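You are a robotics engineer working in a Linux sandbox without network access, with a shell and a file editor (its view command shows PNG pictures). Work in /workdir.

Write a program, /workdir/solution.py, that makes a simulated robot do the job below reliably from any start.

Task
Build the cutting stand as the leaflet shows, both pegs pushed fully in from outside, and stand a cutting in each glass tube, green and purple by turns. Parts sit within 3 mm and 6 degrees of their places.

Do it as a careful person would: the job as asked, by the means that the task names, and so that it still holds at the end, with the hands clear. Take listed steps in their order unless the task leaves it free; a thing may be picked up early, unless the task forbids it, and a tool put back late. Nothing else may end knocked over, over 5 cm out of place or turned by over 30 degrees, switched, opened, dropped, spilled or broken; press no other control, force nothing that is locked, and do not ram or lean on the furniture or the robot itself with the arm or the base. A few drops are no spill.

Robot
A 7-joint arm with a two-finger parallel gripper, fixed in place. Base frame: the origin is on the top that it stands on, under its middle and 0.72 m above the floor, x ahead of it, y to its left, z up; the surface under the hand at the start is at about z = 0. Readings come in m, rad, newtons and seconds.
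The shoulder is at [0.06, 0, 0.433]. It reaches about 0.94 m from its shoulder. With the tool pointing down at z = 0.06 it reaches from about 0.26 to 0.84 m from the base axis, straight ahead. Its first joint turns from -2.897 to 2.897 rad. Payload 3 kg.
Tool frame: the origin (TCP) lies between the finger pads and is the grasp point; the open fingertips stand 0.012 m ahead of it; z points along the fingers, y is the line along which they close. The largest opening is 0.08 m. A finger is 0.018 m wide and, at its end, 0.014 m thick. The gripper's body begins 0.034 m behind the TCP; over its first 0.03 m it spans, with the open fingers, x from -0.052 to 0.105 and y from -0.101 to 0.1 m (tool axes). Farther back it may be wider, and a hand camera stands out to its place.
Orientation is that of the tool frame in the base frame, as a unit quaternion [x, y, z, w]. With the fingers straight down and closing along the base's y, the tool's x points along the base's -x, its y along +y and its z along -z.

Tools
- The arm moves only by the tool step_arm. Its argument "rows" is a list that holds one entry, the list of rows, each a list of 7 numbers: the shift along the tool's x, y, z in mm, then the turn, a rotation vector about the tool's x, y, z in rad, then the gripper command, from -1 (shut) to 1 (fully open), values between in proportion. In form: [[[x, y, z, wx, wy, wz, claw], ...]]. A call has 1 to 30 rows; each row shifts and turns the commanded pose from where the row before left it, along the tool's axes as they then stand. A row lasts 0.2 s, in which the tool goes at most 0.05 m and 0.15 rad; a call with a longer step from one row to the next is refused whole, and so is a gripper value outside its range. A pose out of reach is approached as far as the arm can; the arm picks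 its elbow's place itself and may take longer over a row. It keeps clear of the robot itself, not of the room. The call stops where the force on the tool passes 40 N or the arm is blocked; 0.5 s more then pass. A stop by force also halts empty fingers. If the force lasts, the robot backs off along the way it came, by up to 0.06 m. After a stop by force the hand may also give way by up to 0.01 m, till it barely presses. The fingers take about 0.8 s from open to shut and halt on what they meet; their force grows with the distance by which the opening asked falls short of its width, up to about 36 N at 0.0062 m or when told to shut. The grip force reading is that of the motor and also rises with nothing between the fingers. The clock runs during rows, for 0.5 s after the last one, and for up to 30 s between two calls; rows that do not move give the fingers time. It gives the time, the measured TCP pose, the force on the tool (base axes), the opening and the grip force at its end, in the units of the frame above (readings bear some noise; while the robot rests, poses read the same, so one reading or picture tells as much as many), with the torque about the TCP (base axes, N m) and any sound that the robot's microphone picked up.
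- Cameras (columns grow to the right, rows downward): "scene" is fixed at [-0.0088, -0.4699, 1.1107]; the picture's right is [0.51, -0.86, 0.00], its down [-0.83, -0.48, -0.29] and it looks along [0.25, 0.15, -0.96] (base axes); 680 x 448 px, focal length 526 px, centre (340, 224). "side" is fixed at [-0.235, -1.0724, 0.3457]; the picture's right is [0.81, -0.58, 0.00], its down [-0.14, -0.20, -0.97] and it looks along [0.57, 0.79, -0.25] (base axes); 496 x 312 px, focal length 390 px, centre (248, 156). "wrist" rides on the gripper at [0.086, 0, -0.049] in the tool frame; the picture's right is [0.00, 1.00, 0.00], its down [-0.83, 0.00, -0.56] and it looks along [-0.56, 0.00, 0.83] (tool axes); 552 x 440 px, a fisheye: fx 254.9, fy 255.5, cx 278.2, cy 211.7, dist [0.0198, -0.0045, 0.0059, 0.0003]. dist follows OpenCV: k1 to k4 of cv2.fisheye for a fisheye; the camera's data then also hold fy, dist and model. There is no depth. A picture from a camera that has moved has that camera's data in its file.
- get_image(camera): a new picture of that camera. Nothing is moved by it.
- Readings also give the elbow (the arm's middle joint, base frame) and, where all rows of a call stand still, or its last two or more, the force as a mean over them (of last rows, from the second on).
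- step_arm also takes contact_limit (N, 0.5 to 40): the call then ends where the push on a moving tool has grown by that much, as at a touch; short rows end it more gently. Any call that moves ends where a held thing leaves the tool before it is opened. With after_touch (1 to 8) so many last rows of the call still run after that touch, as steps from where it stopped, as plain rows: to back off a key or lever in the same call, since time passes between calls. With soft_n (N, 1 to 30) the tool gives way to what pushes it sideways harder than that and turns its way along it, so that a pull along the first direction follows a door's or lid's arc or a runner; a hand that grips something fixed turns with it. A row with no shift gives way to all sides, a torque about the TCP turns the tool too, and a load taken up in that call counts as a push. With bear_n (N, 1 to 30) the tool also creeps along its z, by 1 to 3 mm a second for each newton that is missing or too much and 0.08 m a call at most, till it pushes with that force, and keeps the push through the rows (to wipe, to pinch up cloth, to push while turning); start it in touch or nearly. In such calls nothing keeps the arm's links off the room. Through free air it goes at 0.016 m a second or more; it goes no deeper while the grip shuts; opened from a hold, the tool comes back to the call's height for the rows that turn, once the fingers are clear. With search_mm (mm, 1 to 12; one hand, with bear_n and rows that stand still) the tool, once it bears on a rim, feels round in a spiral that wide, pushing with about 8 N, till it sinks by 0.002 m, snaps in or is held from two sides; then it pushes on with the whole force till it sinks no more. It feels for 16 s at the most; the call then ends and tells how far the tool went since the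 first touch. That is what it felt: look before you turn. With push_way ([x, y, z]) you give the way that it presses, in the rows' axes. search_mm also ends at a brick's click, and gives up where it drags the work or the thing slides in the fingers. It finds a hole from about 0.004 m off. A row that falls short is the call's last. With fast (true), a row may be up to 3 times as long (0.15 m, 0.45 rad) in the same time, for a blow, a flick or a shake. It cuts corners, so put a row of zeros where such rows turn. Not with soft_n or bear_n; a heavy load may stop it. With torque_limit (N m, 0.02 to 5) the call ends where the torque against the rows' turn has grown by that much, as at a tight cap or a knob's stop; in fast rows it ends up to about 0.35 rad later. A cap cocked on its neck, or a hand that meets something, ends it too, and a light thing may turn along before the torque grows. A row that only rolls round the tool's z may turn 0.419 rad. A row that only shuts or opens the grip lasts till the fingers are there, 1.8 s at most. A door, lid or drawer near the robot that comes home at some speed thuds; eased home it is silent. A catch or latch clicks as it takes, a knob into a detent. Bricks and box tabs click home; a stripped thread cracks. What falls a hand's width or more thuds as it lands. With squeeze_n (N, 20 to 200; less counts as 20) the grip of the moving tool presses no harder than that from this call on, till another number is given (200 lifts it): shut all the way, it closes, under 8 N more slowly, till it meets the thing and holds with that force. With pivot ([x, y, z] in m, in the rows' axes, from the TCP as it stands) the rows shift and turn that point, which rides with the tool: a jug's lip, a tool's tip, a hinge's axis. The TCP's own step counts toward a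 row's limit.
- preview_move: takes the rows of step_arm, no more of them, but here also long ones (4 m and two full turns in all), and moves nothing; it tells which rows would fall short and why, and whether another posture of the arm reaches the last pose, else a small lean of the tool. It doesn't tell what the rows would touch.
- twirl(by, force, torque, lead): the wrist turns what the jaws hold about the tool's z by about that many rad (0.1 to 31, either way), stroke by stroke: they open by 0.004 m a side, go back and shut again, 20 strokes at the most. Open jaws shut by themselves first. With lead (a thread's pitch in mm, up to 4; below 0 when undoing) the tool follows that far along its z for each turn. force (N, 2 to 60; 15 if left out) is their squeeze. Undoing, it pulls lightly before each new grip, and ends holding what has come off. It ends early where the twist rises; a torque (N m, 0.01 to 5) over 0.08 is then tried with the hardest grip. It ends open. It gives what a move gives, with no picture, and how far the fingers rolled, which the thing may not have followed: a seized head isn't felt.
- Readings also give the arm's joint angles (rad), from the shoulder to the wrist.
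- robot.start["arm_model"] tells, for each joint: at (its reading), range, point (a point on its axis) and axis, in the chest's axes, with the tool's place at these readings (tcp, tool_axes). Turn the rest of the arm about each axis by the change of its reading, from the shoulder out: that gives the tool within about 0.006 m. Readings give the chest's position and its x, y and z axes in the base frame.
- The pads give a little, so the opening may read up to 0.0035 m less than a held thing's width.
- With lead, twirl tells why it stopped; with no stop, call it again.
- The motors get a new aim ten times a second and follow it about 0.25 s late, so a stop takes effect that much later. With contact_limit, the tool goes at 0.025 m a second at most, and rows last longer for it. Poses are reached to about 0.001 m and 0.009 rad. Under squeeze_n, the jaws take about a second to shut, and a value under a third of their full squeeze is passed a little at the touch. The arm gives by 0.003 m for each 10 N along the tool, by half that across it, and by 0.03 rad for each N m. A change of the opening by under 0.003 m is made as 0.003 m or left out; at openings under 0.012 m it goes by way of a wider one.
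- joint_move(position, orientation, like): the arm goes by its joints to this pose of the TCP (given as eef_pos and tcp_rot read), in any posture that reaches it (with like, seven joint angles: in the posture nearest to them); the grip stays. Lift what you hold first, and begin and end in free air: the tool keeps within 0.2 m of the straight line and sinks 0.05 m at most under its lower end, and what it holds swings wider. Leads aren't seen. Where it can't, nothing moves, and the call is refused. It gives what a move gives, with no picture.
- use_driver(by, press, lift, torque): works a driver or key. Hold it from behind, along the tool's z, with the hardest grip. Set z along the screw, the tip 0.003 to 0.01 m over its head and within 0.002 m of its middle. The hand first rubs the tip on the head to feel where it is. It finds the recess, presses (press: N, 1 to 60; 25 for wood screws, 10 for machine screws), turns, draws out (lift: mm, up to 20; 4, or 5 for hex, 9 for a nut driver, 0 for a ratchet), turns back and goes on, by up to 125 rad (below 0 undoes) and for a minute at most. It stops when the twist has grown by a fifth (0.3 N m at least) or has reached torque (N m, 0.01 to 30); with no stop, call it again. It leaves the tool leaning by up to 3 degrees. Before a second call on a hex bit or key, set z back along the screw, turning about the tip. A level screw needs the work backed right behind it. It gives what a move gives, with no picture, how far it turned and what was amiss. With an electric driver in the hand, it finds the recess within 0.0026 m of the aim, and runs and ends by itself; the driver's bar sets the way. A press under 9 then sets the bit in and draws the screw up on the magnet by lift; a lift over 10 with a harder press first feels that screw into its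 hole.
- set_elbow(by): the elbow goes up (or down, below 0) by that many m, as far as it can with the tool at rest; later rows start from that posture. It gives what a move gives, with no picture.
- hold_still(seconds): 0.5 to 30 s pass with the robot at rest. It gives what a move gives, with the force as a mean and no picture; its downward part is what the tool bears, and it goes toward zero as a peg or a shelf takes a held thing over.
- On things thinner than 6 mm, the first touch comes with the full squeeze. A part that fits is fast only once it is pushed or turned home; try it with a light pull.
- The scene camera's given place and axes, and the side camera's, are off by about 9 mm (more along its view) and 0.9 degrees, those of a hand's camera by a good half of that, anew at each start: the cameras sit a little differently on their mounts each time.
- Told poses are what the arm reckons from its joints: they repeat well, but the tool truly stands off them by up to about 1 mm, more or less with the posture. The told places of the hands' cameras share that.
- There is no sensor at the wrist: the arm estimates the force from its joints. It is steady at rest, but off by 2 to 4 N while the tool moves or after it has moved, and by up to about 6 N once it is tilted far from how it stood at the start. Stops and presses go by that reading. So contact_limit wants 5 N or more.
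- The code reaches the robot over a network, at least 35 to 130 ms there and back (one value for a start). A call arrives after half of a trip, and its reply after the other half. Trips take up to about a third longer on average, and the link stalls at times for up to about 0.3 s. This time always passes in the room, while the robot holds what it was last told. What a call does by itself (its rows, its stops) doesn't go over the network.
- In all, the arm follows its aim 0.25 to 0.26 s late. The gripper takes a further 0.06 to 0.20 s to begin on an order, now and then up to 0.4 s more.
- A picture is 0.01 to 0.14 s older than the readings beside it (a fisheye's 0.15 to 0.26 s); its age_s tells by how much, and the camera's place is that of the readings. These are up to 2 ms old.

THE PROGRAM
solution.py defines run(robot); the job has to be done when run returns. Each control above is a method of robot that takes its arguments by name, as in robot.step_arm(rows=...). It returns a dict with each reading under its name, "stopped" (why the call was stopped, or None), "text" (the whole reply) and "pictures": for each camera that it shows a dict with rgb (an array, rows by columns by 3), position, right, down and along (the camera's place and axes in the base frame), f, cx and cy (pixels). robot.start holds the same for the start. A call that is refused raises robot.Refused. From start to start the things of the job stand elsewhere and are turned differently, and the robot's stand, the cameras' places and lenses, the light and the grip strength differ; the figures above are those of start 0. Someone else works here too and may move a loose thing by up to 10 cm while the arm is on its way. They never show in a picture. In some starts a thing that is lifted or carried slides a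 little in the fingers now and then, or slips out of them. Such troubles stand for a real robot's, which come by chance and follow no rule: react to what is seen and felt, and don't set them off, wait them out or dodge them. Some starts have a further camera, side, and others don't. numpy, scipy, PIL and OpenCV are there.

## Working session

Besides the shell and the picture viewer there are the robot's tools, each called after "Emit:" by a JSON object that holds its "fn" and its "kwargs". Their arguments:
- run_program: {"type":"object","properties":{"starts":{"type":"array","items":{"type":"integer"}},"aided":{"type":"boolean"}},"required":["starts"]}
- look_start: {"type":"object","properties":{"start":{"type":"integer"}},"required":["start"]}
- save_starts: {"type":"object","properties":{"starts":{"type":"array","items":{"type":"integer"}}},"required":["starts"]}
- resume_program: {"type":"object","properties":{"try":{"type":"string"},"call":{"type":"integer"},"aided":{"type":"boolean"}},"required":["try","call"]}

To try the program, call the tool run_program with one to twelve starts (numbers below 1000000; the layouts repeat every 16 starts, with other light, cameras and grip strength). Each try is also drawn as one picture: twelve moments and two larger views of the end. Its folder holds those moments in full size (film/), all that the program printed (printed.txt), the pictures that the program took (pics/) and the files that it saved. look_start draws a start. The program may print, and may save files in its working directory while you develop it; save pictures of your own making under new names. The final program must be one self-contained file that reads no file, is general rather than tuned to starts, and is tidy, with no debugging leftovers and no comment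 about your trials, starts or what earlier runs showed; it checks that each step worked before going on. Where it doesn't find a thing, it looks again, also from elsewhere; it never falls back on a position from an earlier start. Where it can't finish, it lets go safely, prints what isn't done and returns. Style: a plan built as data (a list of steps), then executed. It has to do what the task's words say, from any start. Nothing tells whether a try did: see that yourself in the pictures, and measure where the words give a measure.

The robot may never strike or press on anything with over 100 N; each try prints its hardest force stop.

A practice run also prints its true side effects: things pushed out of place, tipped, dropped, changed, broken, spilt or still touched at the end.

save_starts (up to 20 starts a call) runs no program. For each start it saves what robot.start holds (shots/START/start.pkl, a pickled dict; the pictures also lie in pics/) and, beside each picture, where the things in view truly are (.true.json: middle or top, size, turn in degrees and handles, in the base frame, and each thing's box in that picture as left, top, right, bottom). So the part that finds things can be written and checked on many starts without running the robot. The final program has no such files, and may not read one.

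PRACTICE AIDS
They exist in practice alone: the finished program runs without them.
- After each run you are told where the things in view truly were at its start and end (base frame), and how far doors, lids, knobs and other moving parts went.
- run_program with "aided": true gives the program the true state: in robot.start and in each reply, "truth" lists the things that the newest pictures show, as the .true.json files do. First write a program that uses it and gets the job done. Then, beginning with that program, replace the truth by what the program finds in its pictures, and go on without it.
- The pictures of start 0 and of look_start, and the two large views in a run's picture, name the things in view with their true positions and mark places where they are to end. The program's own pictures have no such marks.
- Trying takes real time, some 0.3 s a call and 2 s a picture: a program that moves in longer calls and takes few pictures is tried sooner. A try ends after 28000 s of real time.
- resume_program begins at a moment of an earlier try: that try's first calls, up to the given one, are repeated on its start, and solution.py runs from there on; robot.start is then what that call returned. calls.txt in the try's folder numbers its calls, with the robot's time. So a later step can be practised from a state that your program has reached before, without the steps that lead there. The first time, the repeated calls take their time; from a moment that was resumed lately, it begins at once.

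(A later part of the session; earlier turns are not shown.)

```bash
cd /workdir && cat src/40_arm* src/50_grips* src/55_plan*
```

```text
# ---------------------------------------------------------------- driving the arm

WIDEST = 0.08
ROW_TIME = 0.2


class Arm:
    """The robot's controls, in terms of poses in the base frame."""

    def __init__(self, robot):
        self.robot = robot
        self.mishaps = (Trouble, robot.Refused, ValueError, LookupError)       # what may end a step early
        self.hand = Body("hand", None)
        self.mounts = collections.defaultdict(Mount)
        self._note(robot.start)
        self.aim = self.T       # the commanded pose, from which the next rows go on
        self.opening = min(self.width, WIDEST)
        self.first = {name: self._view(name, picture) for name, picture in robot.start["pictures"].items()}
        self.at_rest = True

    @property
    def T(self):
        return self.hand.T

    def _note(self, reply):
        self.hand.T = pose(reply["eef_pos"])
        self.hand.T[:3, :3] = Rotation.from_quat(reply["tcp_rot"]).as_matrix()
        self.q, self.stopped = np.array(reply["joint angles"], float), reply.get("stopped")
        self.width, self.squeeze = reply["width"], reply["grasp_force"]
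        self.force = np.array(reply["force"], float)  # dev
        self.hand.shape = hand_shape(round(self.width, 3))
        self.at_rest = False

    def _view(self, camera, picture):
        return View(picture, self.mounts[camera], self.T, round(self.width, 3))

    def _send(self, moves, **options):
        claw = float(np.clip(2 * self.opening / WIDEST - 1, -1, 1))
        rows = [[float(v) for v in move * [1e3, 1e3, 1e3, 1, 1, 1]] + [claw] for move in moves]
        self._note(self.robot.step_arm(rows=[rows], **options))

    def _arrived(self, aim):
        """Notes the commanded pose, unless the tool has stayed far from it."""
        distance, angle = gap(self.T, aim)
        near = distance < 0.005 and angle < 0.04
        self.aim = aim if near else self.T
        return near

    def glide(self, corners, speed=0.06, touch=None, rest=False, **options):
        """Goes straight from pose to pose; touch (N) ends it at a contact. Tells whether it got there."""
        way = [self.aim] + list(corners)
        poses = line_up(way, speed * ROW_TIME, 0.06)
        moves = [twist(move) for move in inv(poses[:-1]) @ poses[1:]] + [np.zeros(6)] * (2 if rest else 0)
        if touch:
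            options["contact_limit"] = touch
        for some in np.array_split(np.array(moves), -(-len(moves) // 30)):
            self._send(some, **options)
            if self.stopped:
                poses = line_up(way, 0.0003, 0.003)
                self._arrived(poses[np.argmin(((poses - self.T)[:, :3] ** 2 @ [0.01, 0.01, 0.01, 1]).sum(1))])
                return False
        self.at_rest = rest
        return self._arrived(way[-1])

    def land(self, T, tip, axis, tolerances):
        """Goes to T, and comes at it anew along an axis till a tip is as near to its place as the tolerances ask.

        tip is in the tool's axes; each tolerance is a direction, divided by the miss that is allowed along it.
        """
        way = [T]
        for _ in range(8):
            self.aim = blend(self.aim, self.T, 0.4)
            if not self.glide(way, touch=10, rest=True):
                return False
            note("      land", (carry(self.T, tip) - carry(T, tip)) @ tolerances.T)  # dev
            if np.linalg.norm(tolerances @ (carry(self.T, tip) - carry(T, tip))) < 1:
                break
            way = [moved(T, 0.002 * axis), T]
        return True

    def feel(self, way):
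        """Presses the held thing along a way and feels round for a hole, till it sinks no more."""
        self._send(np.zeros((2, 6)), bear_n=8, search_mm=4, push_way=(way @ self.T[:3, :3]).tolist())
        self.aim = self.T

    def wipe(self, stroke):
        """Goes along a stroke with the fingertips bearing lightly on what is under them."""
        count = int(np.linalg.norm(stroke) / 0.003) + 1
        move = np.append(stroke @ self.T[:3, :3] / count, np.zeros(3))
        self._send([0 * move] * 4 + [move] * count, bear_n=5)
        self.aim = self.T

    def jaws(self, opening, squeeze=None):
        self.opening = min(opening, WIDEST)
        self._send(np.zeros((3, 6)), **({"squeeze_n": squeeze} if squeeze else {}))
        self.at_rest = True

    def swing(self, q):
        """Goes by its joints to this posture, in halves if the robot won't do it at once. Tells whether it got there."""
        T = forward(q)[0]
        try:
            self._note(self.robot.joint_move(position=T[:3, 3].tolist(), like=q.tolist(),
                                             orientation=Rotation.from_matrix(T[:3, :3]).as_quat().tolist()))
        except self.robot.Refused:
            return np.abs(q - self.q).max() > 0.6 and self.swing((self.q + q) / 2) and self.swing(q)
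        self._arrived(T)
        return not self.stopped

    def look(self, camera="wrist"):
        if not self.at_rest:
            self._send(np.zeros((1, 6)))
            self.at_rest = True
        view = self._view(camera, self.robot.get_image(camera=camera)["pictures"][camera])
        self.hand.T = view.tool
        return view


# ---------------------------------------------------------------- grips

# T is the tool's pose in the part's axes; the fingers come at the part with this opening and close to this width.
Grip = collections.namedtuple("Grip", "T width opening cost")
TIPS = {"end": [(0, 0, -TENON)], "rail": [(-END_AT, 0, -5), (END_AT, 0, -5)], "peg": [(24, 0, 0)],
        "tube": [(0, 0, 0)], "cutting": [(0, 0, 0)]}    # the points that go in first
SCANT_OPENING = 0.01
FINGERTIPS = np.array(list(itertools.product((-9.5, 9.5), (-14, 14), [12]))) * MM       # corners of the shut fingers


def grips_at(point, closing, tilt, width, cost, spare=14):
    """The two grips, one each way round, that point down the part's z and then lean about the closing direction."""
    T = frame(np.array(point) * MM, -EZ, np.cross(closing, -EZ)) @ pose(turn=tilt * DEG * EY)
    return [Grip(T @ turned(turn), width * MM, (width + spare) * MM, cost) for turn in (0, np.pi)]


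def fingertip(tilt):
    """How far the fingers' lowest corner lies under the TCP, in mm, when the tool leans by so many degrees."""
    return 12 * np.cos(tilt * DEG) + 9.5 * np.abs(np.sin(tilt * DEG))


def poor_sight(kind, grip):
    """A cost for a grip with which the hand's camera sees the part's tips badly."""
    camera, tips = grip.T @ CAMERA, np.array(TIPS[kind]) * MM
    if kind == "rail":
        slots = carry(inv(camera), tips)
        return 1.2 * (np.abs(np.arctan2(slots[:, 1], slots[:, 2]) / DEG + 12).min() > 27)
    return (max(26 - np.arccos(unit(camera[:3, 3] - tips[0])[2]) / DEG, 0) / 12) ** 2


@functools.lru_cache(None)
def grips(kind):
    """All the grips that are worth trying on a kind of part."""
    found = []
    if kind == "end":
        for tilt in steps(90, 15):
            found += grips_at((0, 0, 86), EX, tilt, 11.8, 0, 16)
            for x in steps(10, 2.5) if tilt else [0]:
                found += grips_at((x, 0, 88), EY, tilt, 28, 1 + abs(x) / 10)
    elif kind == "rail":
        for x, tilt, above in itertools.product(steps(96, 8), steps(50, 10), (-8.5, -3.5)):
            found += grips_at((x, 0, above + fingertip(tilt)), EY, tilt, 56, (x / 45) ** 2 + 1.5 * (above > -5), 12)
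    elif kind == "base":        # a finger in each of two cups
        return [grip for x in (-20, 20, -60, 60) for grip in grips_at((x, 0, 8), EX, 0, 14, abs(x) / 20, 12)]
    elif kind == "tray":        # across the ends' holder
        return [grip for x, tilt in itertools.product(range(-15, 106, 15), steps(30, 15))
                for grip in grips_at((x, -90.2, 13 + fingertip(tilt)), EY, tilt, 39.5, abs(x) / 60 + abs(tilt) / 30)]
    elif kind == "board":       # across either rack
        return [grip for (y, top, width), x, tilt in itertools.product(((0, 48, 40), (115, 58, 30)), (-75, -25), steps(15, 15))
                for grip in grips_at((x, y, top - 8), EY, tilt, width, abs(x) / 100 + abs(tilt) / 30)]
    elif kind == "peg":
        for tilt, back in itertools.product(steps(60, 15), (0, 3)):
            x = -2 - back - fingertip(90 - abs(tilt)) * (tilt <= 0) - 12 * (tilt > 0)
            found += grips_at((x, 0, fingertip(tilt) - 5.2), EY, tilt, 14, 0.1 * back, 12)
        for tilt in steps(75, 15):
            found += grips_at((4, 0, fingertip(tilt) - 5.2), EX, tilt, 39.5, 1, 12)
        return [grip._replace(T=pose(turn=quarter * np.pi / 2 * EX) @ grip.T) for quarter in range(4) for grip in found]
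    else:
        for yaw, tilt in itertools.product(range(0, 180, 15), steps(90, 15)):
            found += grips_at((0, 0, TUBE_LENGTH - 13), heading(yaw * DEG), tilt, 2 * TUBE_RADIUS, 0)
    found = [grip._replace(cost=grip.cost + poor_sight(kind, grip)) for grip in found]
    if kind == "rail":
        found += [grip._replace(T=pose(turn=np.pi * EX) @ grip.T) for grip in found]
    return found


def skewed_grips(kind):
    """Grips that are set a little askew and open less widely, for a part in a tight spot."""
    usual, draw = grips(kind), np.random.default_rng(0)
    offsets = draw.uniform(-1, 1, (8000, 6)) * spread([2, 3, 1.5], [15, 7, 15]) - spread([0, 0, 1.5], 0)
    spares = draw.choice([0.006, 0.01], len(offsets))
    return [Grip(grip.T @ change, grip.width, grip.width + spare, grip.cost + 3 * np.linalg.norm(change - np.eye(4)))
            for grip, change, spare in zip(itertools.cycle(usual), pose(offsets[:, :3], offsets[:, 3:]), spares)]


def stem_tools(cutting, ways):
    """Poses of the tool in a cutting's axes. Each way gives, in mm and degrees: the height on the stem, the roll round
    it from straight above, the tilt towards the leaves, the skew, how far the fingers reach under the stem, and a turn.
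    """
    height, roll, tilt, skew, under, turn = np.asarray(ways, float).T
    down = frame((0, 0, 0), EZ, 0.01 * EX - cutting.at()[2, :3])
    x = -6 * np.clip(tilt / 15, -1, 1)
    z = (fingertip(tilt) - under + x * np.sin(tilt * DEG)) / np.cos(tilt * DEG)
    return (down @ pose(np.outer(height * MM, EZ), np.outer(roll * DEG, EZ)) @ frame((0, 0, 0), EX, EZ)
            @ turned(skew * DEG) @ pose(turn=np.outer(tilt * DEG, EY)) @ pose(-MM * np.column_stack([x, 0 * x, z]))
            @ turned(np.pi * (turn > 0)))


def stem_grips(cutting):
    """Firm grips on a cutting's stem, with which it can be stood in a tube."""
    lying = abs(cutting.at()[2, 2]) < 0.7
    ways = np.array(list(itertools.product((116, 106, 94, 80), steps(16, 4) if lying else range(0, 360, 15),
                                           range(-60, 16, 15), [0], (4.5, 7, 10) if lying else [10], (0, 1))))
    costs = (116 - ways[:, 0]) / 30 + lying * np.abs(ways[:, 1]) / 20 + 0.12 * (10 - ways[:, 4])
    tools = stem_tools(cutting, ways)
    costs += 1.5 * ((tools @ CAMERA)[:, 2, 3] > LEAF_AT * MM)       # the leaves would hide the stem from the camera
    return [Grip(T, 2 * STEM_RADIUS * MM, 0.016, cost) for T, cost in zip(tools, costs)]


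def stem_room(cutting, room, ways):
    """For ways to grip a cutting, the least of the room round the hand, the spare reach and the depth of the grip."""
    tools = cutting.at() @ stem_tools(cutting, ways)
    spare = np.minimum(0.3 * spare_reach(tools) - MM, (ways[:, 4] - 0.7) * MM)
    near = spare > -0.008
    if near.any():
        gaps = room.gaps(tools[near], hand_shape(SCANT_OPENING), 0.012) + 0.004 * (room.kinds == "cutting")
        spare[near] = np.minimum(spare[near], gaps.min(1) + 0.3 * MM)
    return np.where(near, spare.clip(-0.008), -0.008) + 0.1 * spare


def scant_grips(cutting, room, least):
    """The grips on a cutting in a tight spot that find the most room, and this much at least; they serve to move it."""
    draw, found = np.random.default_rng(0), []
    high, low = np.array([118, 35, 45, 5, 6, 1]), np.array([8, -35, -60, -5, 0.7, -1])
    ways = draw.uniform(low, high, (5000, 6))
    for scale in 0.1 * 0.68 ** np.arange(9):
        spare = stem_room(cutting, room, ways)
        order = np.argsort(-spare - 1e-5 * ways[:, 0])[:50]
        found += [Grip(T, 2 * STEM_RADIUS * MM, SCANT_OPENING, 12 - 2 * margin / MM)
                  for T, margin in zip(stem_tools(cutting, ways[order]), spare[order]) if margin > max(least, 0)]
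        ways = np.clip(np.repeat(ways[order], 12, 0) + scale * (high - low) * draw.normal(size=(600, 6)), low, high)
    return found


def pinched(kind, T, grip):
    """The pose in the tool's axes that a part at T takes as the pads close on it."""
    across = T[1, :3]
    if kind in ("tube", "cutting"):
        normal = T[:3, :3] @ unit(across * [1, 1, 0])
    else:
        normal = T[:3, :3] @ np.round(across)
    T = pose(turn=np.cross(normal, EY)) @ T
    return moved(T, -EY * carry(T, np.zeros(3) if kind == "cutting" else grip.T[:3, 3]))


# ---------------------------------------------------------------- ways to take a part and to put it

Take = collections.namedtuple("Take", "part grip approach lift q cost")
Put = collections.namedtuple("Put", "goal way retreat q cost")
Slide = collections.namedtuple("Slide", "grip goal q cost")
Seat = collections.namedtuple("Seat", "goals way")      # goals(grip) gives the part's poses and their costs


def shifted(T, shifts):
    return [moved(T, shift) for shift in shifts]


class Planner:
    """Finds how a part can be taken from where it is and put at a seat, with the bench as it stands."""

    def __init__(self, bench, part, grazing=False):
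        """With grazing, the hand may just touch the table, the board and the leaflet."""
        self.bench, self.part = bench, part
        self.room = bench.room([part])
        if grazing:
            self.room.least[np.isin(self.room.kinds, ("table", "board", "leaflet"))] = -0.3 * MM
        self.outside = bench.room([part] + bench.group(bench.base) + [bench.board] * (part.kind == "tube"))
        self.brush = (4 if part.kind == "cutting" else 1) * MM      # how far the part's blocks may be cut into

    def hand_tightness(self, tools, options):
        """For tool poses, each with its grip, how tight it is for the open hand, and how far from upright."""
        cost = np.where(spare_reach(tools) > 0, 0.6 * np.arccos(-tools[:, 2, 2].clip(-1, 1)) ** 2, np.inf)
        openings = np.array([grip.opening for grip in options])
        for opening in np.unique(openings):
            some = (openings == opening) & np.isfinite(cost)
            cost[some] += self.room.tightness(tools[some], hand_shape(opening))
        return cost

    def lifts(self):
        """Ways, as shifts, by which the part itself gets free: straight up, or a little up, aside and up."""
        T, shape = self.part.at(), self.part.shape
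        resting = self.room.gaps(T[None], shape)[0].clip(None, 0) - 1.5 * self.brush

        def rise(shift, heights, clear):
            return next((shift + h * EZ for h in heights if self.room.gap(moved(T, shift + h * EZ)[None], shape)[0] > clear),
                        shift + heights[-1] * EZ)

        free = rise(0 * EZ, (0.012, 0.026, 0.048), 0.003)
        ways = [[free]] + [[free, free + far * heading(yaw_of(T) + angle * DEG)]
                           for far in (0.03, 0.06, 0.11) for angle in range(0, 360, 45)]
        found = []
        for way in ways:
            way = way + [rise(way[-1], (0.05, 0.075, 0.1, 0.13), SWING_MARGIN)]
            poses = line_up(shifted(T, [0 * EZ] + way), 0.006)
            cost = self.room.tightness(poses, shape, resting).max() + self.room.tightness(poses[-1:], shape)[0]
            found.append((cost + (len(way) > 2) * (1 + 5 * np.linalg.norm(way[1][:2])), way))
        return sorted((entry for entry in found if np.isfinite(entry[0])), key=lambda entry: entry[0])

    def ways_out(self, tool, hand, T, more=()):
        """The ways, as shifts, by which the open hand gets clear of the part at T, each with its cost."""
        own, back = Room([Body("own", self.part.shape, T)]), -tool[:3, 2]
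        if self.part.kind == "cutting" and T[2, 2] > 0.7:       # a rising hand would lift it by its leaves
            level = unit(back * [1, 1, 0])
            ways = [[0.06 * level], [0.045 * level, 0.045 * level + 0.06 * back], [0.045 * level, 0.045 * level + 0.07 * EZ]]
        else:
            ways = [[0.06 * back], [0.06 * EZ], [0.025 * back, 0.025 * back + 0.06 * EZ]]
        for way in (*ways, *more):
            poses = line_up(shifted(tool, [0 * EZ] + way), 0.006)
            cost, gaps = self.room.tightness(poses, hand)[2:].max(), own.gap(poses, hand)
            if np.isfinite(cost) and gaps.min() > min(gaps[0], 0) - self.brush and self.room.gap(poses[-1:], hand)[0] > 0.005:
                yield cost, way

    def take(self, grip, lifts):
        """How to come at the part with a grip and to lift it; None where that can't be done."""
        tool, hand = self.part.at() @ grip.T, hand_shape(grip.opening)
        for extra, lift in lifts:
            tight = self.room.tightness(line_up(shifted(tool, [0 * EZ] + lift), 0.008), hand_shape(grip.width))
            if np.isfinite(tight.max()):
                for cost, way in self.ways_out(tool, hand, self.part.at(), [lift]):
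                    effort, q = self.room.posture_path(shifted(tool, way[::-1] + [0 * EZ] + lift), [(hand, np.eye(4))])
                    if q is not None:
                        return Take(self.part, grip, way[::-1], lift, q[0], extra + tight[2:].max() + cost + effort)
                return None
        return None

    def put(self, grip, goal, way):
        """How to bring the part to a goal along a way of shifts, and to leave it there; None where that can't be done."""
        tool, shape = goal @ grip.T, self.part.shape
        loads = [(hand_shape(grip.width), np.eye(4)), (shape, inv(grip.T))]
        poses = line_up(shifted(tool, way + [0 * EZ]), 0.008)
        resting = self.outside.gaps(goal[None], shape)[0].clip(0) - 2 * MM
        tight = self.room.tightness(poses, loads[0][0]).max() + self.outside.tightness(poses @ loads[1][1], shape, resting).max()
        if np.isfinite(tight):
            for cost, retreat in self.ways_out(tool, hand_shape(grip.opening), goal):
                effort, q = self.room.posture_path(shifted(tool, way + [0 * EZ] + retreat), loads)
                return None if q is None else Put(goal, way, retreat, q[0], tight + cost + effort)
        return None

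    def goals(self, options, seat):
        """Every pair of a grip and a goal at which the hand has room, as (cost, index of the grip, goal)."""
        entries = [(cost, index, goal) for index, grip in enumerate(options) for goal, cost in zip(*seat.goals(grip))]
        costs, indices, goals = (np.array(column) for column in zip(*entries))
        tools = goals @ np.array([grip.T for grip in options])[indices]
        costs = costs + self.hand_tightness(tools, [options[index] for index in indices])
        return [entry for entry in zip(costs, indices, goals) if np.isfinite(entry[0])]

    def best_put(self, options, seat):
        """The best of these grips for putting the part at a seat, and how to do it; (None, None) if none will do."""
        grip, best = None, None
        for cost, index, goal in sorted(self.goals(options, seat), key=lambda entry: entry[0]):
            if best and cost > best.cost - 0.1:
                break
            put = self.put(options[index], goal, seat.way)
            if put and (not best or cost + put.cost < best.cost):
                grip, best = options[index], put._replace(cost=cost + put.cost)
        return grip, best

    def best_take(self, options, seat):
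        """The best way to take the part such that it can then be put at the seat; None if there is none."""
        tools, lifts, own = self.part.at() @ np.array([grip.T for grip in options]), self.lifts(), Room([self.part])
        costs = np.array([grip.cost for grip in options]) + self.hand_tightness(tools, options)
        for failed in self.bench.tried:
            costs += 2 * np.exp(-np.linalg.norm((tools - failed)[:, :3] * [2, 2, 2, 40], axis=(1, 2)))
        order = [index for index in np.argsort(costs)[:np.isfinite(costs).sum()]
                 if own.gap(tools[index, None], hand_shape(options[index].opening))[0] > MM - self.brush]
        takes, puts, best, tried = {}, {}, None, 0
        for batch in np.array_split(order, len(order) // 120 + 1) if order and lifts else ():
            if best:
                break
            pairs = [(costs[batch[k]] + cost, batch[k], goal) for cost, k, goal in self.goals([options[i] for i in batch], seat)]
            for cost, index, goal in sorted(pairs, key=lambda entry: entry[0]):
                if best and (cost > best.cost - 0.5 or tried > 60):
                    break
                key = np.round(goal @ options[index].T, 3).tobytes()
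                if takes.get(index, True) is None or puts.get(key, True) is None:
                    continue
                tried += bool(best)
                if index not in takes:
                    takes[index] = self.take(options[index], lifts)
                if takes[index] and key not in puts:
                    puts[key] = self.put(options[index], goal, seat.way)
                if takes[index] and puts[key] and (not best or cost + takes[index].cost + puts[key].cost < best.cost):
                    best = takes[index]._replace(cost=cost + takes[index].cost + puts[key].cost)
        return best

    def slide(self, options, goal):
        """The best way to slide the part over the table to a goal with one of these grips; None if there is none."""
        group, found = self.bench.group(self.part), []
        room, riders = self.bench.room(group), Room(group[1:] + [self.bench.table])
        for grip in options:
            hand, (start, end) = hand_shape(grip.opening), np.array([self.part.at(), goal]) @ grip.T
            corners = [moved(start, 0.06 * EZ), start, end, moved(end, 0.06 * EZ)]
            cost = grip.cost + room.tightness(line_up(corners), hand).max() + riders.tightness(start[None], hand)[0]
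            effort, q = room.posture_path(corners, [(hand, np.eye(4))]) if np.isfinite(cost) else (np.inf, None)
            if q is not None:
                found.append(Slide(grip, goal, q[0], cost + effort))
        return min(found, key=lambda slide: slide.cost, default=None)

    def elbow_room(self, origin, points):
        """A short slide that takes these points of the part (mm) away from the robot; None if they have room enough."""
        bench, T = self.bench, self.part.T
        goals = np.array([T] + [moved(origin @ turned(yaw * DEG), far * heading(way * DEG))
                                for far in (0.02, 0.042) for way in range(0, 360, 30) for yaw in steps(24, 6)])
        places = (np.array([[x, y, 0, 1000] for x, y in points]) * MM @ goals.transpose(0, 2, 1))[..., :3] * [1, 1, 0] + 0.09 * EZ
        tall = [body for body in bench.bodies if body.kind in ("tube", "leaflet", "cutting")]
        robot, others = (ball_gaps(places, np.zeros(len(points)), Room(bodies).blocks).min(2) for bodies in ([bench.mounting], tall))
        if robot[0].min() > 0.078:
            return None
        cost = (((0.125 - robot).clip(0) / 0.03) ** 2 + ((0.07 - others).clip(0) / 0.03) ** 2).sum(1)
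        cost += np.linalg.norm((goals - T)[:, :3] * [0.5, 0.5, 0, 8], axis=(1, 2))
        room = bench.room(bench.group(self.part) + [bench.table])
        for index in np.argsort(cost)[:(cost < cost[0] - 1).sum()]:
            gaps = room.gap(line_up([T, goals[index]], 0.005, 0.03), self.part.shape)
            slide = gaps.min() >= min(gaps[0], 0.01) and gaps[-1] > 0.01 and self.slide(grips(self.part.kind), goals[index])
            if slide:
                return slide
        return None

    def parking(self):
        """A seat on a free part of the table, or for a tube in its rack, from which the part can be taken anew."""
        bench, part = self.bench, self.part
        if part.kind == "tube":
            holes = [bench.board.T @ spot(x, 0, SHEET + 1, yaw) for x in RACK_HOLES for yaw in range(0, 360, 30)]
            return Seat(lambda grip: (holes, np.zeros(len(holes))), [0.125 * EZ])
        row = np.linspace(bench.tray.T[:3, 3], bench.board.T[:3, 3], 16)
        spots = (row[:, None] + np.outer(steps(0.24, 0.04), bench.board.T[:3, 1])).reshape(-1, 3) * [1, 1, 0]
        free = ball_gaps(spots[:, None] + 0.03 * EZ, np.zeros(1), bench.room([part, bench.table]).blocks).min((1, 2))
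        cost = ((np.linalg.norm(spots, axis=1) - 0.52) / 0.15) ** 2 + ((0.17 - free).clip(0) / 0.03) ** 2
        up = part.at()[2, :3]
        if part.kind != "cutting":
            ups = [np.round(up / np.abs(up).max() / 1.999)]
        else:
            ups = np.array([unit(up * [1, 1, 0])] if abs(up[2]) < 0.7 else [EX, -EX, EY, -EY]) + 0.08 * EZ
        goals, costs = [], []
        for up, index, yaw in itertools.product(ups, np.argsort(cost)[:4], np.arange(12) * 30 * DEG):
            T = turned(yaw) @ inv(frame((0, 0, 0), up, np.roll(up, 1)))
            middles, axes, half = placed(T[None], part.shape)
            lowest = (middles[:, 2] - (np.abs(axes[:, 2]) * half).sum(1)).min()
            for drop in np.array([1.2, 7, 14, 24]) * MM:
                goals.append(moved(T, spots[index] - middles[0] * [1, 1, 0] + (drop - lowest) * EZ))
                costs.append(cost[index] - 30 * lowest + 300 * drop + (part.kind == "cutting") * (1 + T[:3, 2] @ unit(spots[index])))
        return Seat(lambda grip: (goals, costs), [0.06 * EZ])
```

```bash
cd /workdir && cat src/60_loosen* src/70_bench*
```

```text
# ---------------------------------------------------------------- cuttings that the hand can't get at

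# The shut hand's poses (above, down, across and up again), its posture, and whether it rolls the stem from above.
Sweep = collections.namedtuple("Sweep", "tools q rolls")
STEM_MARKS = np.outer(np.arange(0, 141, 10), EZ) * MM   # from the cut end to where the leaves bear
PROBES = np.array(list(itertools.product((15, 35, 55, 75, 95, 108, 118), steps(25, 5), (-30, -15, -7, 0, 7, 15, 30),
                                         [0], (1.7, 4), [0])))


def floor_at(board, points):
    """The height of the board or the table under these points."""
    x, y, _ = np.moveaxis(carry(inv(board), points), -1, 0)
    return SHEET * MM * ((np.abs(x) < 0.13) & (np.abs(y - 0.065) < 0.14))


def laid(board, leaves, way):
    """The pose of a cutting that lies with its leaves over a point, and points this way."""
    way, along = unit(way * [1, 1, 0]), STEM_MARKS[-1, 2] - STEM_MARKS[:, 2]
    points = leaves * [1, 1, 0] - np.outer(along, way)
    heights = floor_at(board, points) + STEM_RADIUS * MM
    top = heights[-1] + 0.011
    slope = ((top - heights[:-1]) / along[:-1]).min()
    return frame(points[0] + (top - slope * along[0]) * EZ, way + slope * EZ, EZ)


class Loosener(Planner):
    """Finds how a lying cutting can be given more room: by a sweep with the fingertips, or by sliding the board."""

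    def __init__(self, bench, cutting):
        super().__init__(bench, cutting, grazing=True)

    def outcome(self, board, leaves, way):
        """Where the cutting comes to lie if it's moved like this, and how much room there then is to grip it."""
        bench = self.bench
        others = [body for body in bench.bodies if body is not self.part and bench.board not in body.chain()]
        others += [Body(body.name, body.shape, board @ inv(bench.board.T) @ body.at(), kind=body.kind)
                   for body in bench.bodies if body is not self.part and bench.board in body.chain()]
        room = Room(others)
        poses = np.array([laid(board, leaves, carry(turned(turn), way)) for turn in steps(36, 4) * DEG])
        free = (room.gaps(poses, self.part.shape)[:, room.blocks[0][:, 2] > 0.01] > -0.003).all(1)
        if not free.any():
            return None, -1.0
        cutting = Body("cutting", self.part.shape, poses[free.argmax()])
        return cutting.T, stem_room(cutting, room, PROBES).max() - 0.0001 * free.argmax()

    def board_slides(self, origin):
        """Short slides of the board, each as its worth, the cutting's pose after it, and a way to plan it."""
        bench, board = self.bench, self.bench.board
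        marks, middle = carry(self.part.at(), STEM_MARKS), spot(0, 65, 0)
        floors = floor_at(board.T, marks)
        prop = np.argmin((marks[:, 2] - floors)[:-3])       # where the stem bears
        room = bench.room(bench.group(board) + [bench.table, self.part])
        for far, way, yaw in itertools.product((0.02, 0.042), range(0, 360, 30), steps(24, 8)):
            goal = origin @ pose(far * heading(way * DEG)) @ middle @ turned(yaw * DEG) @ inv(middle)
            gaps = room.gap(line_up([board.T, goal], 0.01, 0.05), board.shape)
            if gap(origin, goal)[0] < 0.046 and gap(board.T, goal)[0] > 0.012 and gaps.min() >= min(gaps[0], 0.01):
                taken = carry(goal @ inv(board.T), marks)
                leaves = taken[-1] if floors[-1] else marks[-1]
                end = taken[prop] if floors[prop] else marks[prop]
                T, spare = self.outcome(goal, leaves, leaves - end)
                yield spare - 0.001, T, functools.partial(Planner(bench, board).slide, grips("board"), goal)

    def fingers_behind(self, point, push):
        """Poses of the shut hand with its fingertips behind a point of the stem, or else on it to roll it along.

        Gives the poses, their costs, and which of them get past the stem.
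        """
        board, hand = self.bench.board.T, hand_shape(0.0)
        leans = [0 * EZ] + [lean * DEG * heading(yaw_of(board) + way * DEG) for lean in (8, 16, 24, 32) for way in range(0, 360, 45)]
        upright = np.array([frame((0, 0, 0), -EZ, heading(yaw_of(board) + yaw * DEG)) for yaw in range(0, 360, 15)])
        tools = (pose(turn=leans)[:, None] @ upright).reshape(-1, 4, 4)
        corners = FINGERTIPS @ tools[:, :3, :3].transpose(0, 2, 1)
        depth = np.clip(point[2] - floor_at(board, point) - MM, MM, 0.005)
        places = point - np.outer(depth + corners[..., 2].min(1), EZ) - np.outer((corners @ push).min(1), push)
        heels = np.repeat([38, 32, 27, 24, 21.5, 17, 13, 9, 6], len(tools)) * MM        # how far they reach behind the stem
        tools = moved(np.tile(tools, (9, 1, 1)), np.tile(places, (9, 1)) - np.outer(heels, push))
        able = np.append(spare_reach(tools[:-1]) > 0.004, True)
        tools, heels, own = tools[able], heels[able], Room([self.part]).gaps(tools[able], hand)
        stem, leaves = own[:, 0], own[:, 1:].min(1)
        tools = moved(tools, tools[:, :3, 2] * (stem[:, None] + 1.5 * MM).clip(None, 0))
        cost = self.room.tightness(tools, hand) - 2 * tools[:, 2, 2] + 300 * np.abs(stem.clip(-MM) - 0.003)
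        cost += 400 * (0.013 - heels).clip(0) + np.where((leaves > -0.003) & (stem < 0.008), 0, np.inf)
        return tools, cost, stem > -0.5 * MM

    def sweeps(self):
        """Sweeps across the stem, each as its worth, the cutting's pose after it, and a way to plan it."""
        marks, hand = carry(self.part.at(), STEM_MARKS), hand_shape(0.0)
        across = unit(np.cross(marks[-1] - marks[0], EZ))
        for mark, side in itertools.product((1, 3, 5, 9, 11), (1, -1)):
            tools, costs, past = self.fingers_behind(marks[mark], side * across)
            for clear in (True, False):
                some = np.nonzero(np.isfinite(costs) & (past == clear))[0]
                some = some[np.argsort(costs[some])[:120]]
                for skew, length in itertools.product(steps(30, 30), (0.022, 0.035, 0.05, 0.07)) if clear else [(0, 0.025)]:
                    stroke = length * side * carry(turned(skew * DEG), across)
                    total = costs[some] + np.max([self.room.tightness(moved(tools[some], share * stroke), hand)
                                                  for share in (0.5, 1)], 0)
                    if np.isfinite(total).any():
                        shift = stroke * (1 - 0.004 / length if clear else 0.4)
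                        leaves = marks[-1] + shift * (14 / mark if mark > 8 else 0)
                        T, spare = self.outcome(self.bench.board.T, leaves, leaves - marks[mark] - shift)
                        options = tools[some[np.argsort(total)[:min(np.isfinite(total).sum(), 8)]]]
                        yield spare - 0.0002 * total.min(), T, functools.partial(self.sweep, options, stroke, not clear)

    def sweep(self, options, stroke, rolls):
        """The first of these poses from which the shut hand can make a stroke; None if there is none."""
        hand = hand_shape(0.0)
        for tool in options:
            back = -0.06 * tool[:3, 2]
            tools = shifted(tool, [back, 0 * EZ, stroke, stroke + back])
            fresh = all(gap(tool, failed)[0] > 0.003 for failed in self.bench.tried)
            if fresh and np.isfinite(self.room.tightness(line_up(tools, 0.006), hand).max()):
                q = self.room.posture_path(tools, [(hand, np.eye(4))])[1]
                if q is not None:
                    return Sweep(tools, q[0], rolls)
        return None

    def best(self, origin):
        """The most promising sweep or slide, and where the cutting should lie after it; origin is the board's first pose."""
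        options = [option for option in (*self.sweeps(), *self.board_slides(origin)) if option[1] is not None]
        for worth, T, plan in sorted(options, key=lambda option: -option[0]):
            move = plan()
            if move:
                note("loosen", type(move).__name__, round(worth / MM, 1), show(inv(self.bench.board.T) @ T))  # dev
                return move, T
        raise Trouble(f"no way to take the {self.part.name}")


# ---------------------------------------------------------------- what stands where

FLAT = spread([8, 8, 0.8], [0.25, 0.25, 4])     # a thing that lies on the table, its place roughly known
MOUNT_SPREAD = spread([5, 5, 9], 0.8)
GOOD_MATCH = 0.74
CUTTINGS = {"green": 3, "purple": 2}
BOARD_AREA = ((-190, 190), (-40, 300), 20)      # mm; where the cuttings are looked for first
# The ways in which a kind of part may rest on a level surface.
RESTS = {"end": [spot(0, 0, TENON), spot(0, 0, 5.9) @ pose(turn=np.pi / 2 * EY)], "rail": [spot(0, 0, RAIL_THICK / 2)],
         "peg": [spot(0, 0, 6.9)], "tube": [np.eye(4), spot(0, 0, TUBE_RADIUS) @ pose(turn=np.pi / 2 * EY)]}


def in_axes(T, wide):
    """A spread, as seen from the axes T."""
    return np.sqrt(wide.reshape(2, 3) ** 2 @ T[:3, :3] ** 2).ravel()


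def middle_of(body):
    return placed(body.at()[None], body.shape)[0].mean(0)


class Bench:
    """The things on the table as far as they are known, and ways to look at them and to get about among them."""

    def __init__(self, arm):
        self.arm = arm
        self.table, self.mounting = Body("table", table_shape()), Body("mounting", mounting_shape())
        self.bodies = [self.table, self.mounting]
        self.board, self.tray = Body("board", board_shape()), Body("tray", tray_shape())
        self.base, self.leaflet = Body("base", base_shape()), Body("leaflet", leaflet_shape())
        self.parts = [Body("lower rail", rail_shape(40.6), spot(0, 0, 20), self.tray, "rail"),
                      Body("top rail", rail_shape(28.8), spot(0, 87, 20), self.tray, "rail")]
        self.parts += [Body("end", end_shape(), spot(x, -90, 26, 90), self.tray) for x in (5, 85)]
        self.parts += [Body("peg", peg_shape(), spot(x, -92.5, 15, 90), self.tray) for x in (-112, -67)]
        self.parts += [Body("tube", tube_shape(), spot(x, 0, SHEET), self.board) for x in RACK_HOLES]
        self.counter = Body("counter", counter_shape(), parent=self.board)
        self.rests = {self.board: np.eye(4), self.tray: np.eye(4), self.base: spot(0, 0, BASE_TOP), self.leaflet: LEAFLET_LEAN}
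        self.sightings = []
        self.tried = []         # poses of the tool at which taking a part has failed
        self.haunts = {}        # for each lost thing, a block round the place where it may be

    def group(self, body):
        """A body with all that ride on it."""
        return [body] + [b for b in self.parts if b is not body and body in b.chain()]

    def held(self):
        return [body for body in self.bodies if body.parent is self.arm.hand]

    def room(self, without=()):
        return Room([body for body in self.bodies if body.parent is not self.arm.hand and body not in without])

    def loads(self):
        return [(self.arm.hand.shape, np.eye(4))] + [(body.shape, body.T) for body in self.held()]

    def air(self):
        """The room for quick moves: it also spares the places where lost things may be."""
        return Room([body for body in self.bodies if body.parent is not self.arm.hand] + list(self.haunts.values()))

    def go(self, q):
        """Takes the arm to a posture through free air."""
        arm, barred = self.arm, []
        for _ in range(6):
            route = self.air().route(arm.q, q, self.loads(), barred)
            if route is None:
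                break
            for stop, straight in route:
                start = arm.q
                if not (arm.glide([forward(stop)[0]], touch=12) if straight else arm.swing(stop)):
                    break
            else:
                return
            if arm.stopped and self.held() and arm.width < arm.opening + 0.0007:
                raise Trouble("the part in the hand was lost on the way")
            if arm.stopped:
                arm.glide([forward((arm.q + start) / 2)[0]], touch=15)
                raise Trouble("the arm met something on its way")
            barred.append(np.array([start, stop]))
        raise Trouble("no free way for the arm")

    def vantage(self, points, distance, taken=(), floor=0.0, steep=1.0, facing=None, stem=None):
        """A posture from which the hand's camera sees these points, from another side than the views taken.

        floor is the tool's least height; facing is the normal of a plane that shouldn't be seen edge-on; stem is the
        direction of a line that is best seen square-on.
        """
        centre, lens = points.mean(0), self.arm.first["wrist"]
        sides = [EZ] + [np.cos(up * DEG) * heading(round_ * DEG) + np.sin(up * DEG) * EZ
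                        for up in (75, 60, 45, 30) for round_ in range(0, 360, 30)]
        options = list(itertools.product(sides, (1, 0.75, 1.35), np.arange(8) * 45 * DEG))
        side, scale, roll = (np.array(column) for column in zip(*options))
        cameras = np.array([frame(centre + s * k * distance, -s, np.cross(s, EX + 0.01 * EY)) for s, k, _ in options])
        tools = cameras @ turned(roll) @ inv(CAMERA)
        cost = 2 * np.abs(np.log(scale)) + steep * np.arccos(side[:, 2]) ** 2
        if facing is not None:
            cost += 5 * (np.abs(side @ facing) < 0.24)
        for view in taken:
            cost += 3 * np.exp((side @ unit(view.eye - centre) - 1) / 0.12) + 0.3 * tools[:, :3, 0] @ view.tool[:3, 0]
        if stem is not None:
            cost += 4 * (side @ stem) ** 2
            for view in taken:
                cost += 4 * (unit(np.cross(side, stem)) @ unit(np.cross(view.eye - centre, stem))) ** 4
        room, loads = self.air(), self.loads()
        able = np.nonzero((spare_reach(tools) > 0) & (tools[:, 2, 3] > floor))[0]
        able = able[room.load_gap(tools[able], loads) > SWING_MARGIN]
        least, best = np.inf, None
        for index in able[np.argsort(cost[able])][:260]:
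            if cost[index] > least:
                break
            total = cost[index] + 6 * (1 - lens.imagined(tools[index]).shows(points, self.bodies).mean())
            if total < least:
                effort, path = room.posture_path([tools[index]], loads, self.arm.q)
                if total + 0.6 * effort < least:
                    least, best = total + 0.6 * effort, path[0]
        if best is None:
            raise Trouble("no place to look from")
        return best

    def look_at(self, points, *wishes, **more):
        self.go(self.vantage(points, *wishes, **more))
        return self.arm.look()

    @staticmethod
    def patch(T, x, y, z):
        """A grid of points in a body's axes, given by their ranges in mm."""
        return carry(T, np.array(list(itertools.product(np.linspace(*x, 5), np.linspace(*y, 4), [z]))) * MM)

    @staticmethod
    def outline(body):
        """Points on and just over a body."""
        corners = np.array(list(itertools.product((-1, 1), repeat=3)))
        points = np.concatenate([block[:3] + corners * (block[3:] + MM) for block in body.shape.blocks])
        if body.kind == "cutting":
            points = np.concatenate([SPINE[::2], LEAVES[::4]])
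        return carry(body.at(), points)

    # ------------------------------------------------------------ the first survey

    def spy(self, body, views, centre, reach, yaws, cell):
        """Looks for a large thing with its riders in each of the views, and notes where it shows in them."""
        members = [b for b in self.group(body) if b.kind not in ("peg", "tube", "cutting")]
        others = [b for b in self.bodies if b not in members]
        place, seen = body.T, False
        for view in views:
            best, sighting = GOOD_MATCH, None
            for T in [place] + [T for _, T in scan(members, [self.rests[body]], centre, reach, yaws, [view], cell, 3)]:
                if any(gap(T, b.T)[0] < 0.17 for b in (self.board, self.tray, self.base) if b in others):
                    continue
                body.T = T
                found = fit([view], [(body, T, spread(8, [1, 1, 4]))], others + members, (5, 3, 2))
                match = pooled({member: found[member] for member in members})
                quality = match.share * match.count / (match.count + 0.04 * len(body.shape.points) + 1)
                if quality > best:
                    points = thinned(np.concatenate([view.edges(b, others + members)[:, 2] for b in members]), 16)
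                    best, place = quality, self.levelled(body)
                    sighting = (view, body, carry(inv(body.T), points), view.project(points))
            if sighting:
                seen = True
                self.sightings.append(sighting)
        body.T = place
        return seen

    def levelled(self, body):
        """The pose in which a large thing would rest exactly."""
        T = turned(yaw_of(body.T)) @ self.rests[body]
        T[:2, 3] = body.T[:2, 3]
        return T

    def calibrate(self, views):
        """Sets the cameras' mounts and the large things' places so that they agree with the sightings and the views."""
        mounts = list(dict.fromkeys(view.mount for view, _, _, _ in self.sightings))
        large = {body: self.levelled(body) for body in self.rests}

        def misses(x):
            for mount, (shift, turn) in zip(mounts, x[3 * len(large):].reshape(-1, 2, 3) * MOUNT_SPREAD.reshape(2, 3)):
                mount.T = pose(shift, turn)
            for (body, T), (dx, dy, yaw) in zip(large.items(), 0.03 * x.reshape(-1, 3)):
                body.T = turned(yaw) @ T
                body.T[:3, 3] = T[:3, 3] + [dx, dy, 0]
            return np.concatenate([(view.project(carry(body.T, points)) - pixels).ravel()
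                                   for view, body, points, pixels in self.sightings] + [x])

        misses(least_squares(misses, np.zeros(3 * len(large) + 6 * len(mounts)), loss="soft_l1", max_nfev=40).x)
        free = [(b, self.levelled(b), spread(4, 1) if b is self.leaflet else FLAT) for b in large]
        return fit(views, free + [(mount, np.eye(4), MOUNT_SPREAD) for mount in mounts], self.bodies, (4, 3, 2, 2))

    def find_layout(self):
        """Finds the board, the tray, the base and the leaflet roughly, from high above."""
        arm, scene = self.arm, self.arm.first["scene"]
        middle = scene.on_level(scene.centre, 0)
        if arm.T[2, 3] < 0.35:
            arm.glide([moved(arm.T, (0.36 - arm.T[2, 3]) * EZ)], 0.1)
        ceiling = Body("unknown", Shape(opaque=False).solid([-2000, -2000, 0], [2000, 2000, 290]))
        ceiling.T = frame(SHOULDER * [1, 1, 0], EZ, middle - SHOULDER) @ spot(2130, 0, 0)
        self.bodies.append(ceiling)
        places = [middle + 0.25 * heading(angle * DEG) * (angle > 0) for angle in (0, 360, 120, 240, 60, 180, 300)]
        views, taken = [scene], []
        for place in places:
            taken.append(self.look_at(self.patch(pose(place), (-200, 200), (-200, 200), 0), 0.52, taken[-1:], 0.33, 3))
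            views = views[len(taken) > 1:] + [taken[-1], arm.look("scene")]
            for body in (self.board, self.tray, self.base):
                if body not in self.bodies and self.spy(body, views, middle, 0.65, np.arange(120) * 3 * DEG, 0.004):
                    self.bodies += self.group(body)
            if self.board in self.bodies and self.leaflet not in self.bodies:
                behind, yaws = carry(self.board.T, [-0.28, 0.25, 0]), yaw_of(self.board.T) + steps(24, 2) * DEG
                if self.spy(self.leaflet, views + taken[:-1], behind, 0.26, yaws, 0.004):
                    self.bodies.append(self.leaflet)
            missing = [body.name for body in self.rests if body not in self.bodies]
            if not missing:
                self.bodies[self.bodies.index(ceiling)] = self.counter
                return taken
            views = views[:1] if len(taken) == 1 else []
        raise Trouble("not found: " + ", ".join(missing))

    def survey(self):
        """Measures where everything stands, and with that how the cameras truly sit."""
        views = self.find_layout()
        tour = [(self.tray, ((-130, 130), (-110, 110), 25), 0.27, 2), (self.base, ((-135, 135), (-40, 40), 1), 0.26, 1),
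                (self.board, BOARD_AREA, 0.36, 4)]
        for body, area, distance, count in tour:
            taken, facing = [], body.T[:3, 1] if body is self.board else None
            for _ in range(count):
                taken.append(self.look_at(self.patch(body.T, *area), distance, taken, 0.2, 1, facing))
                self.spy(body, taken[-1:], body.T[:3, 3], 0.13, yaw_of(body.T) + steps(30, 1.5) * DEG, 0.002)
            views += taken
        self.calibrate(views + [self.arm.look("scene")])
        self.counter.ride(None)
        if self.base.T[:2, 0] @ self.base.T[:2, 3] < 0:
            self.base.T = self.base.T @ turned(np.pi)
        self.find_plants(views[-5:])

    def find_plants(self, views):
        """Finds the cuttings on and around the board, with further views if some don't show in these."""
        centre, racked = carry(self.board.T, [0, 0.13, 0.05]), [self.board.T @ spot(x, 115, SHEET) for x in RACK_HOLES]
        for colour, count in CUTTINGS.items():
            found = find_cuttings(colour, views, self.bodies, centre, 0.42, racked)
            for _ in range(3):
                if len(found) < count:
                    views = views + [self.look_at(self.patch(self.board.T, *BOARD_AREA), 0.4, views, 0.24, 0.5, self.board.T[:3, 1])]
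                    found = max(find_cuttings(colour, views, self.bodies, centre, 0.42, racked), found, key=len)
            for cutting in found[:count]:
                self.bodies.append(cutting)
                x, y, _ = carry(inv(self.board.T), middle_of(cutting))
                cutting.ride(self.board if max(abs(x), abs(y - 0.065)) < 0.13 else None)
            self.parts += found[:count] + [Body(f"{colour} cutting", cutting_shape(), self.board.T, None, "cutting", colour)
                                           for _ in range(count - len(found))]

    # ------------------------------------------------------------ things that have moved

    def suspect(self, body, stray):
        """Keeps quick moves away from where a thing may be: up to stray (mm) from its last place."""
        axes = turned(yaw_of(body.at()))
        points = carry(inv(axes), np.concatenate([self.outline(member) for member in self.group(body)])) / MM
        self.haunts[body] = Body("haunt", Shape().solid(points.min(0) - [stray, stray, 500], points.max(0) + [stray, stray, 0]), axes)

    def lose(self, body):
        """Notes that a thing isn't where it was thought to be."""
        if body.parent not in (self.tray, self.board):
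            body.ride(None)
        gone = self.group(body)
        self.bodies = [other for other in self.bodies if other not in gone]

    def twin(self, body):
        """Whether a body stands in the place of another one of its kind."""
        return any(other.kind == body.kind and other is not body and np.linalg.norm(middle_of(other) - middle_of(body)) < 0.012
                   for other in self.bodies)

    def spy_part(self, part, views, centre, reach):
        """Looks for a rigid part in the views; tells whether it was found."""
        last, bodies = part.T, self.bodies + [part]
        rests = [moved(rest, level * MM * EZ) for rest in RESTS[part.kind] for level in (0, SHEET, 15, BASE_TOP)]
        yaws = np.arange(0, 360, 3 if part.kind == "rail" else 7.5) * DEG
        best, place = GOOD_MATCH - 0.12, None
        for T in [last] + [T for _, T in scan([part], rests, centre, reach, yaws, views, reach / 90, 12)]:
            part.T = T
            match = fit(views, [(part, T, in_axes(T, spread([3, 3, 4], 5)))], bodies, (6, 4, 3, 2, 2))[part]
            quality = match.share * match.count / (match.count + 0.06 * len(part.shape.points) + 2)
            note("  candidate", part.name, round(quality, 2), match, show(part.T))  # dev
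            if quality > best and not self.twin(part):
                best, place = quality, part.T
        part.T = last if place is None else place
        return place is not None

    def spy_cutting(self, cutting, views, centre, reach):
        """Looks for a cutting in the views; tells whether it was found."""
        last = cutting.T
        for found in find_cuttings(cutting.colour, views, self.bodies, centre, reach + 0.09, [last]):
            cutting.T = found.T
            if not self.twin(cutting):
                return True
        cutting.T = last
        return False

    def locate(self, body):
        """Looks for a thing where it was last, and then farther and farther from there; tells whether it was found."""
        last = middle_of(body) * [1, 1, 0]
        areas = [(last, 0.15), (last, 0.3)] + [(last + 0.33 * heading(angle * DEG), 0.2) for angle in range(0, 360, 60)]
        for centre, reach in areas[:2] if body in self.rests else areas:
            views, area = [], self.patch(pose(centre), (-800 * reach, 800 * reach), (-800 * reach, 800 * reach), 20)
            with contextlib.suppress(Trouble):
                for _ in range(4 if body.kind == "cutting" else 2):
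                    views.append(self.look_at(area, 0.14 + 0.8 * reach, views, 0.2))
            if len(views) < 2:
                continue
            if body in self.rests:
                found = self.spy(body, views, centre, reach, yaw_of(body.T) + steps(88, 2) * DEG, 0.003)
            else:
                found = (self.spy_cutting if body.kind == "cutting" else self.spy_part)(body, views, centre, reach)
            note("search", body.name, found, show(body.T))  # dev
            if found:
                return True
        return False

    def moved_along(self, part):
        """Looks whether the tray or the board that a lost part was on has moved; if not, the part counts as loose."""
        carrier, place, last = part.parent, part.T, part.parent.T
        part.ride(None)
        self.suspect(carrier, 60)
        self.locate(carrier)
        del self.haunts[carrier]
        distance, angle = gap(last, carrier.T)
        if distance > 0.005 or angle > 2.5 * DEG:
            part.parent, part.T = carrier, place
        else:
            carrier.T = last
        return part.parent is not None

    def search(self, body):
        """Tries to find a lost thing again; tells whether it was found."""
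        found = body.parent and self.moved_along(body) or self.locate(body)
        if found:
            self.haunts.pop(body, None)
            self.bodies += self.group(body)
        return found
```

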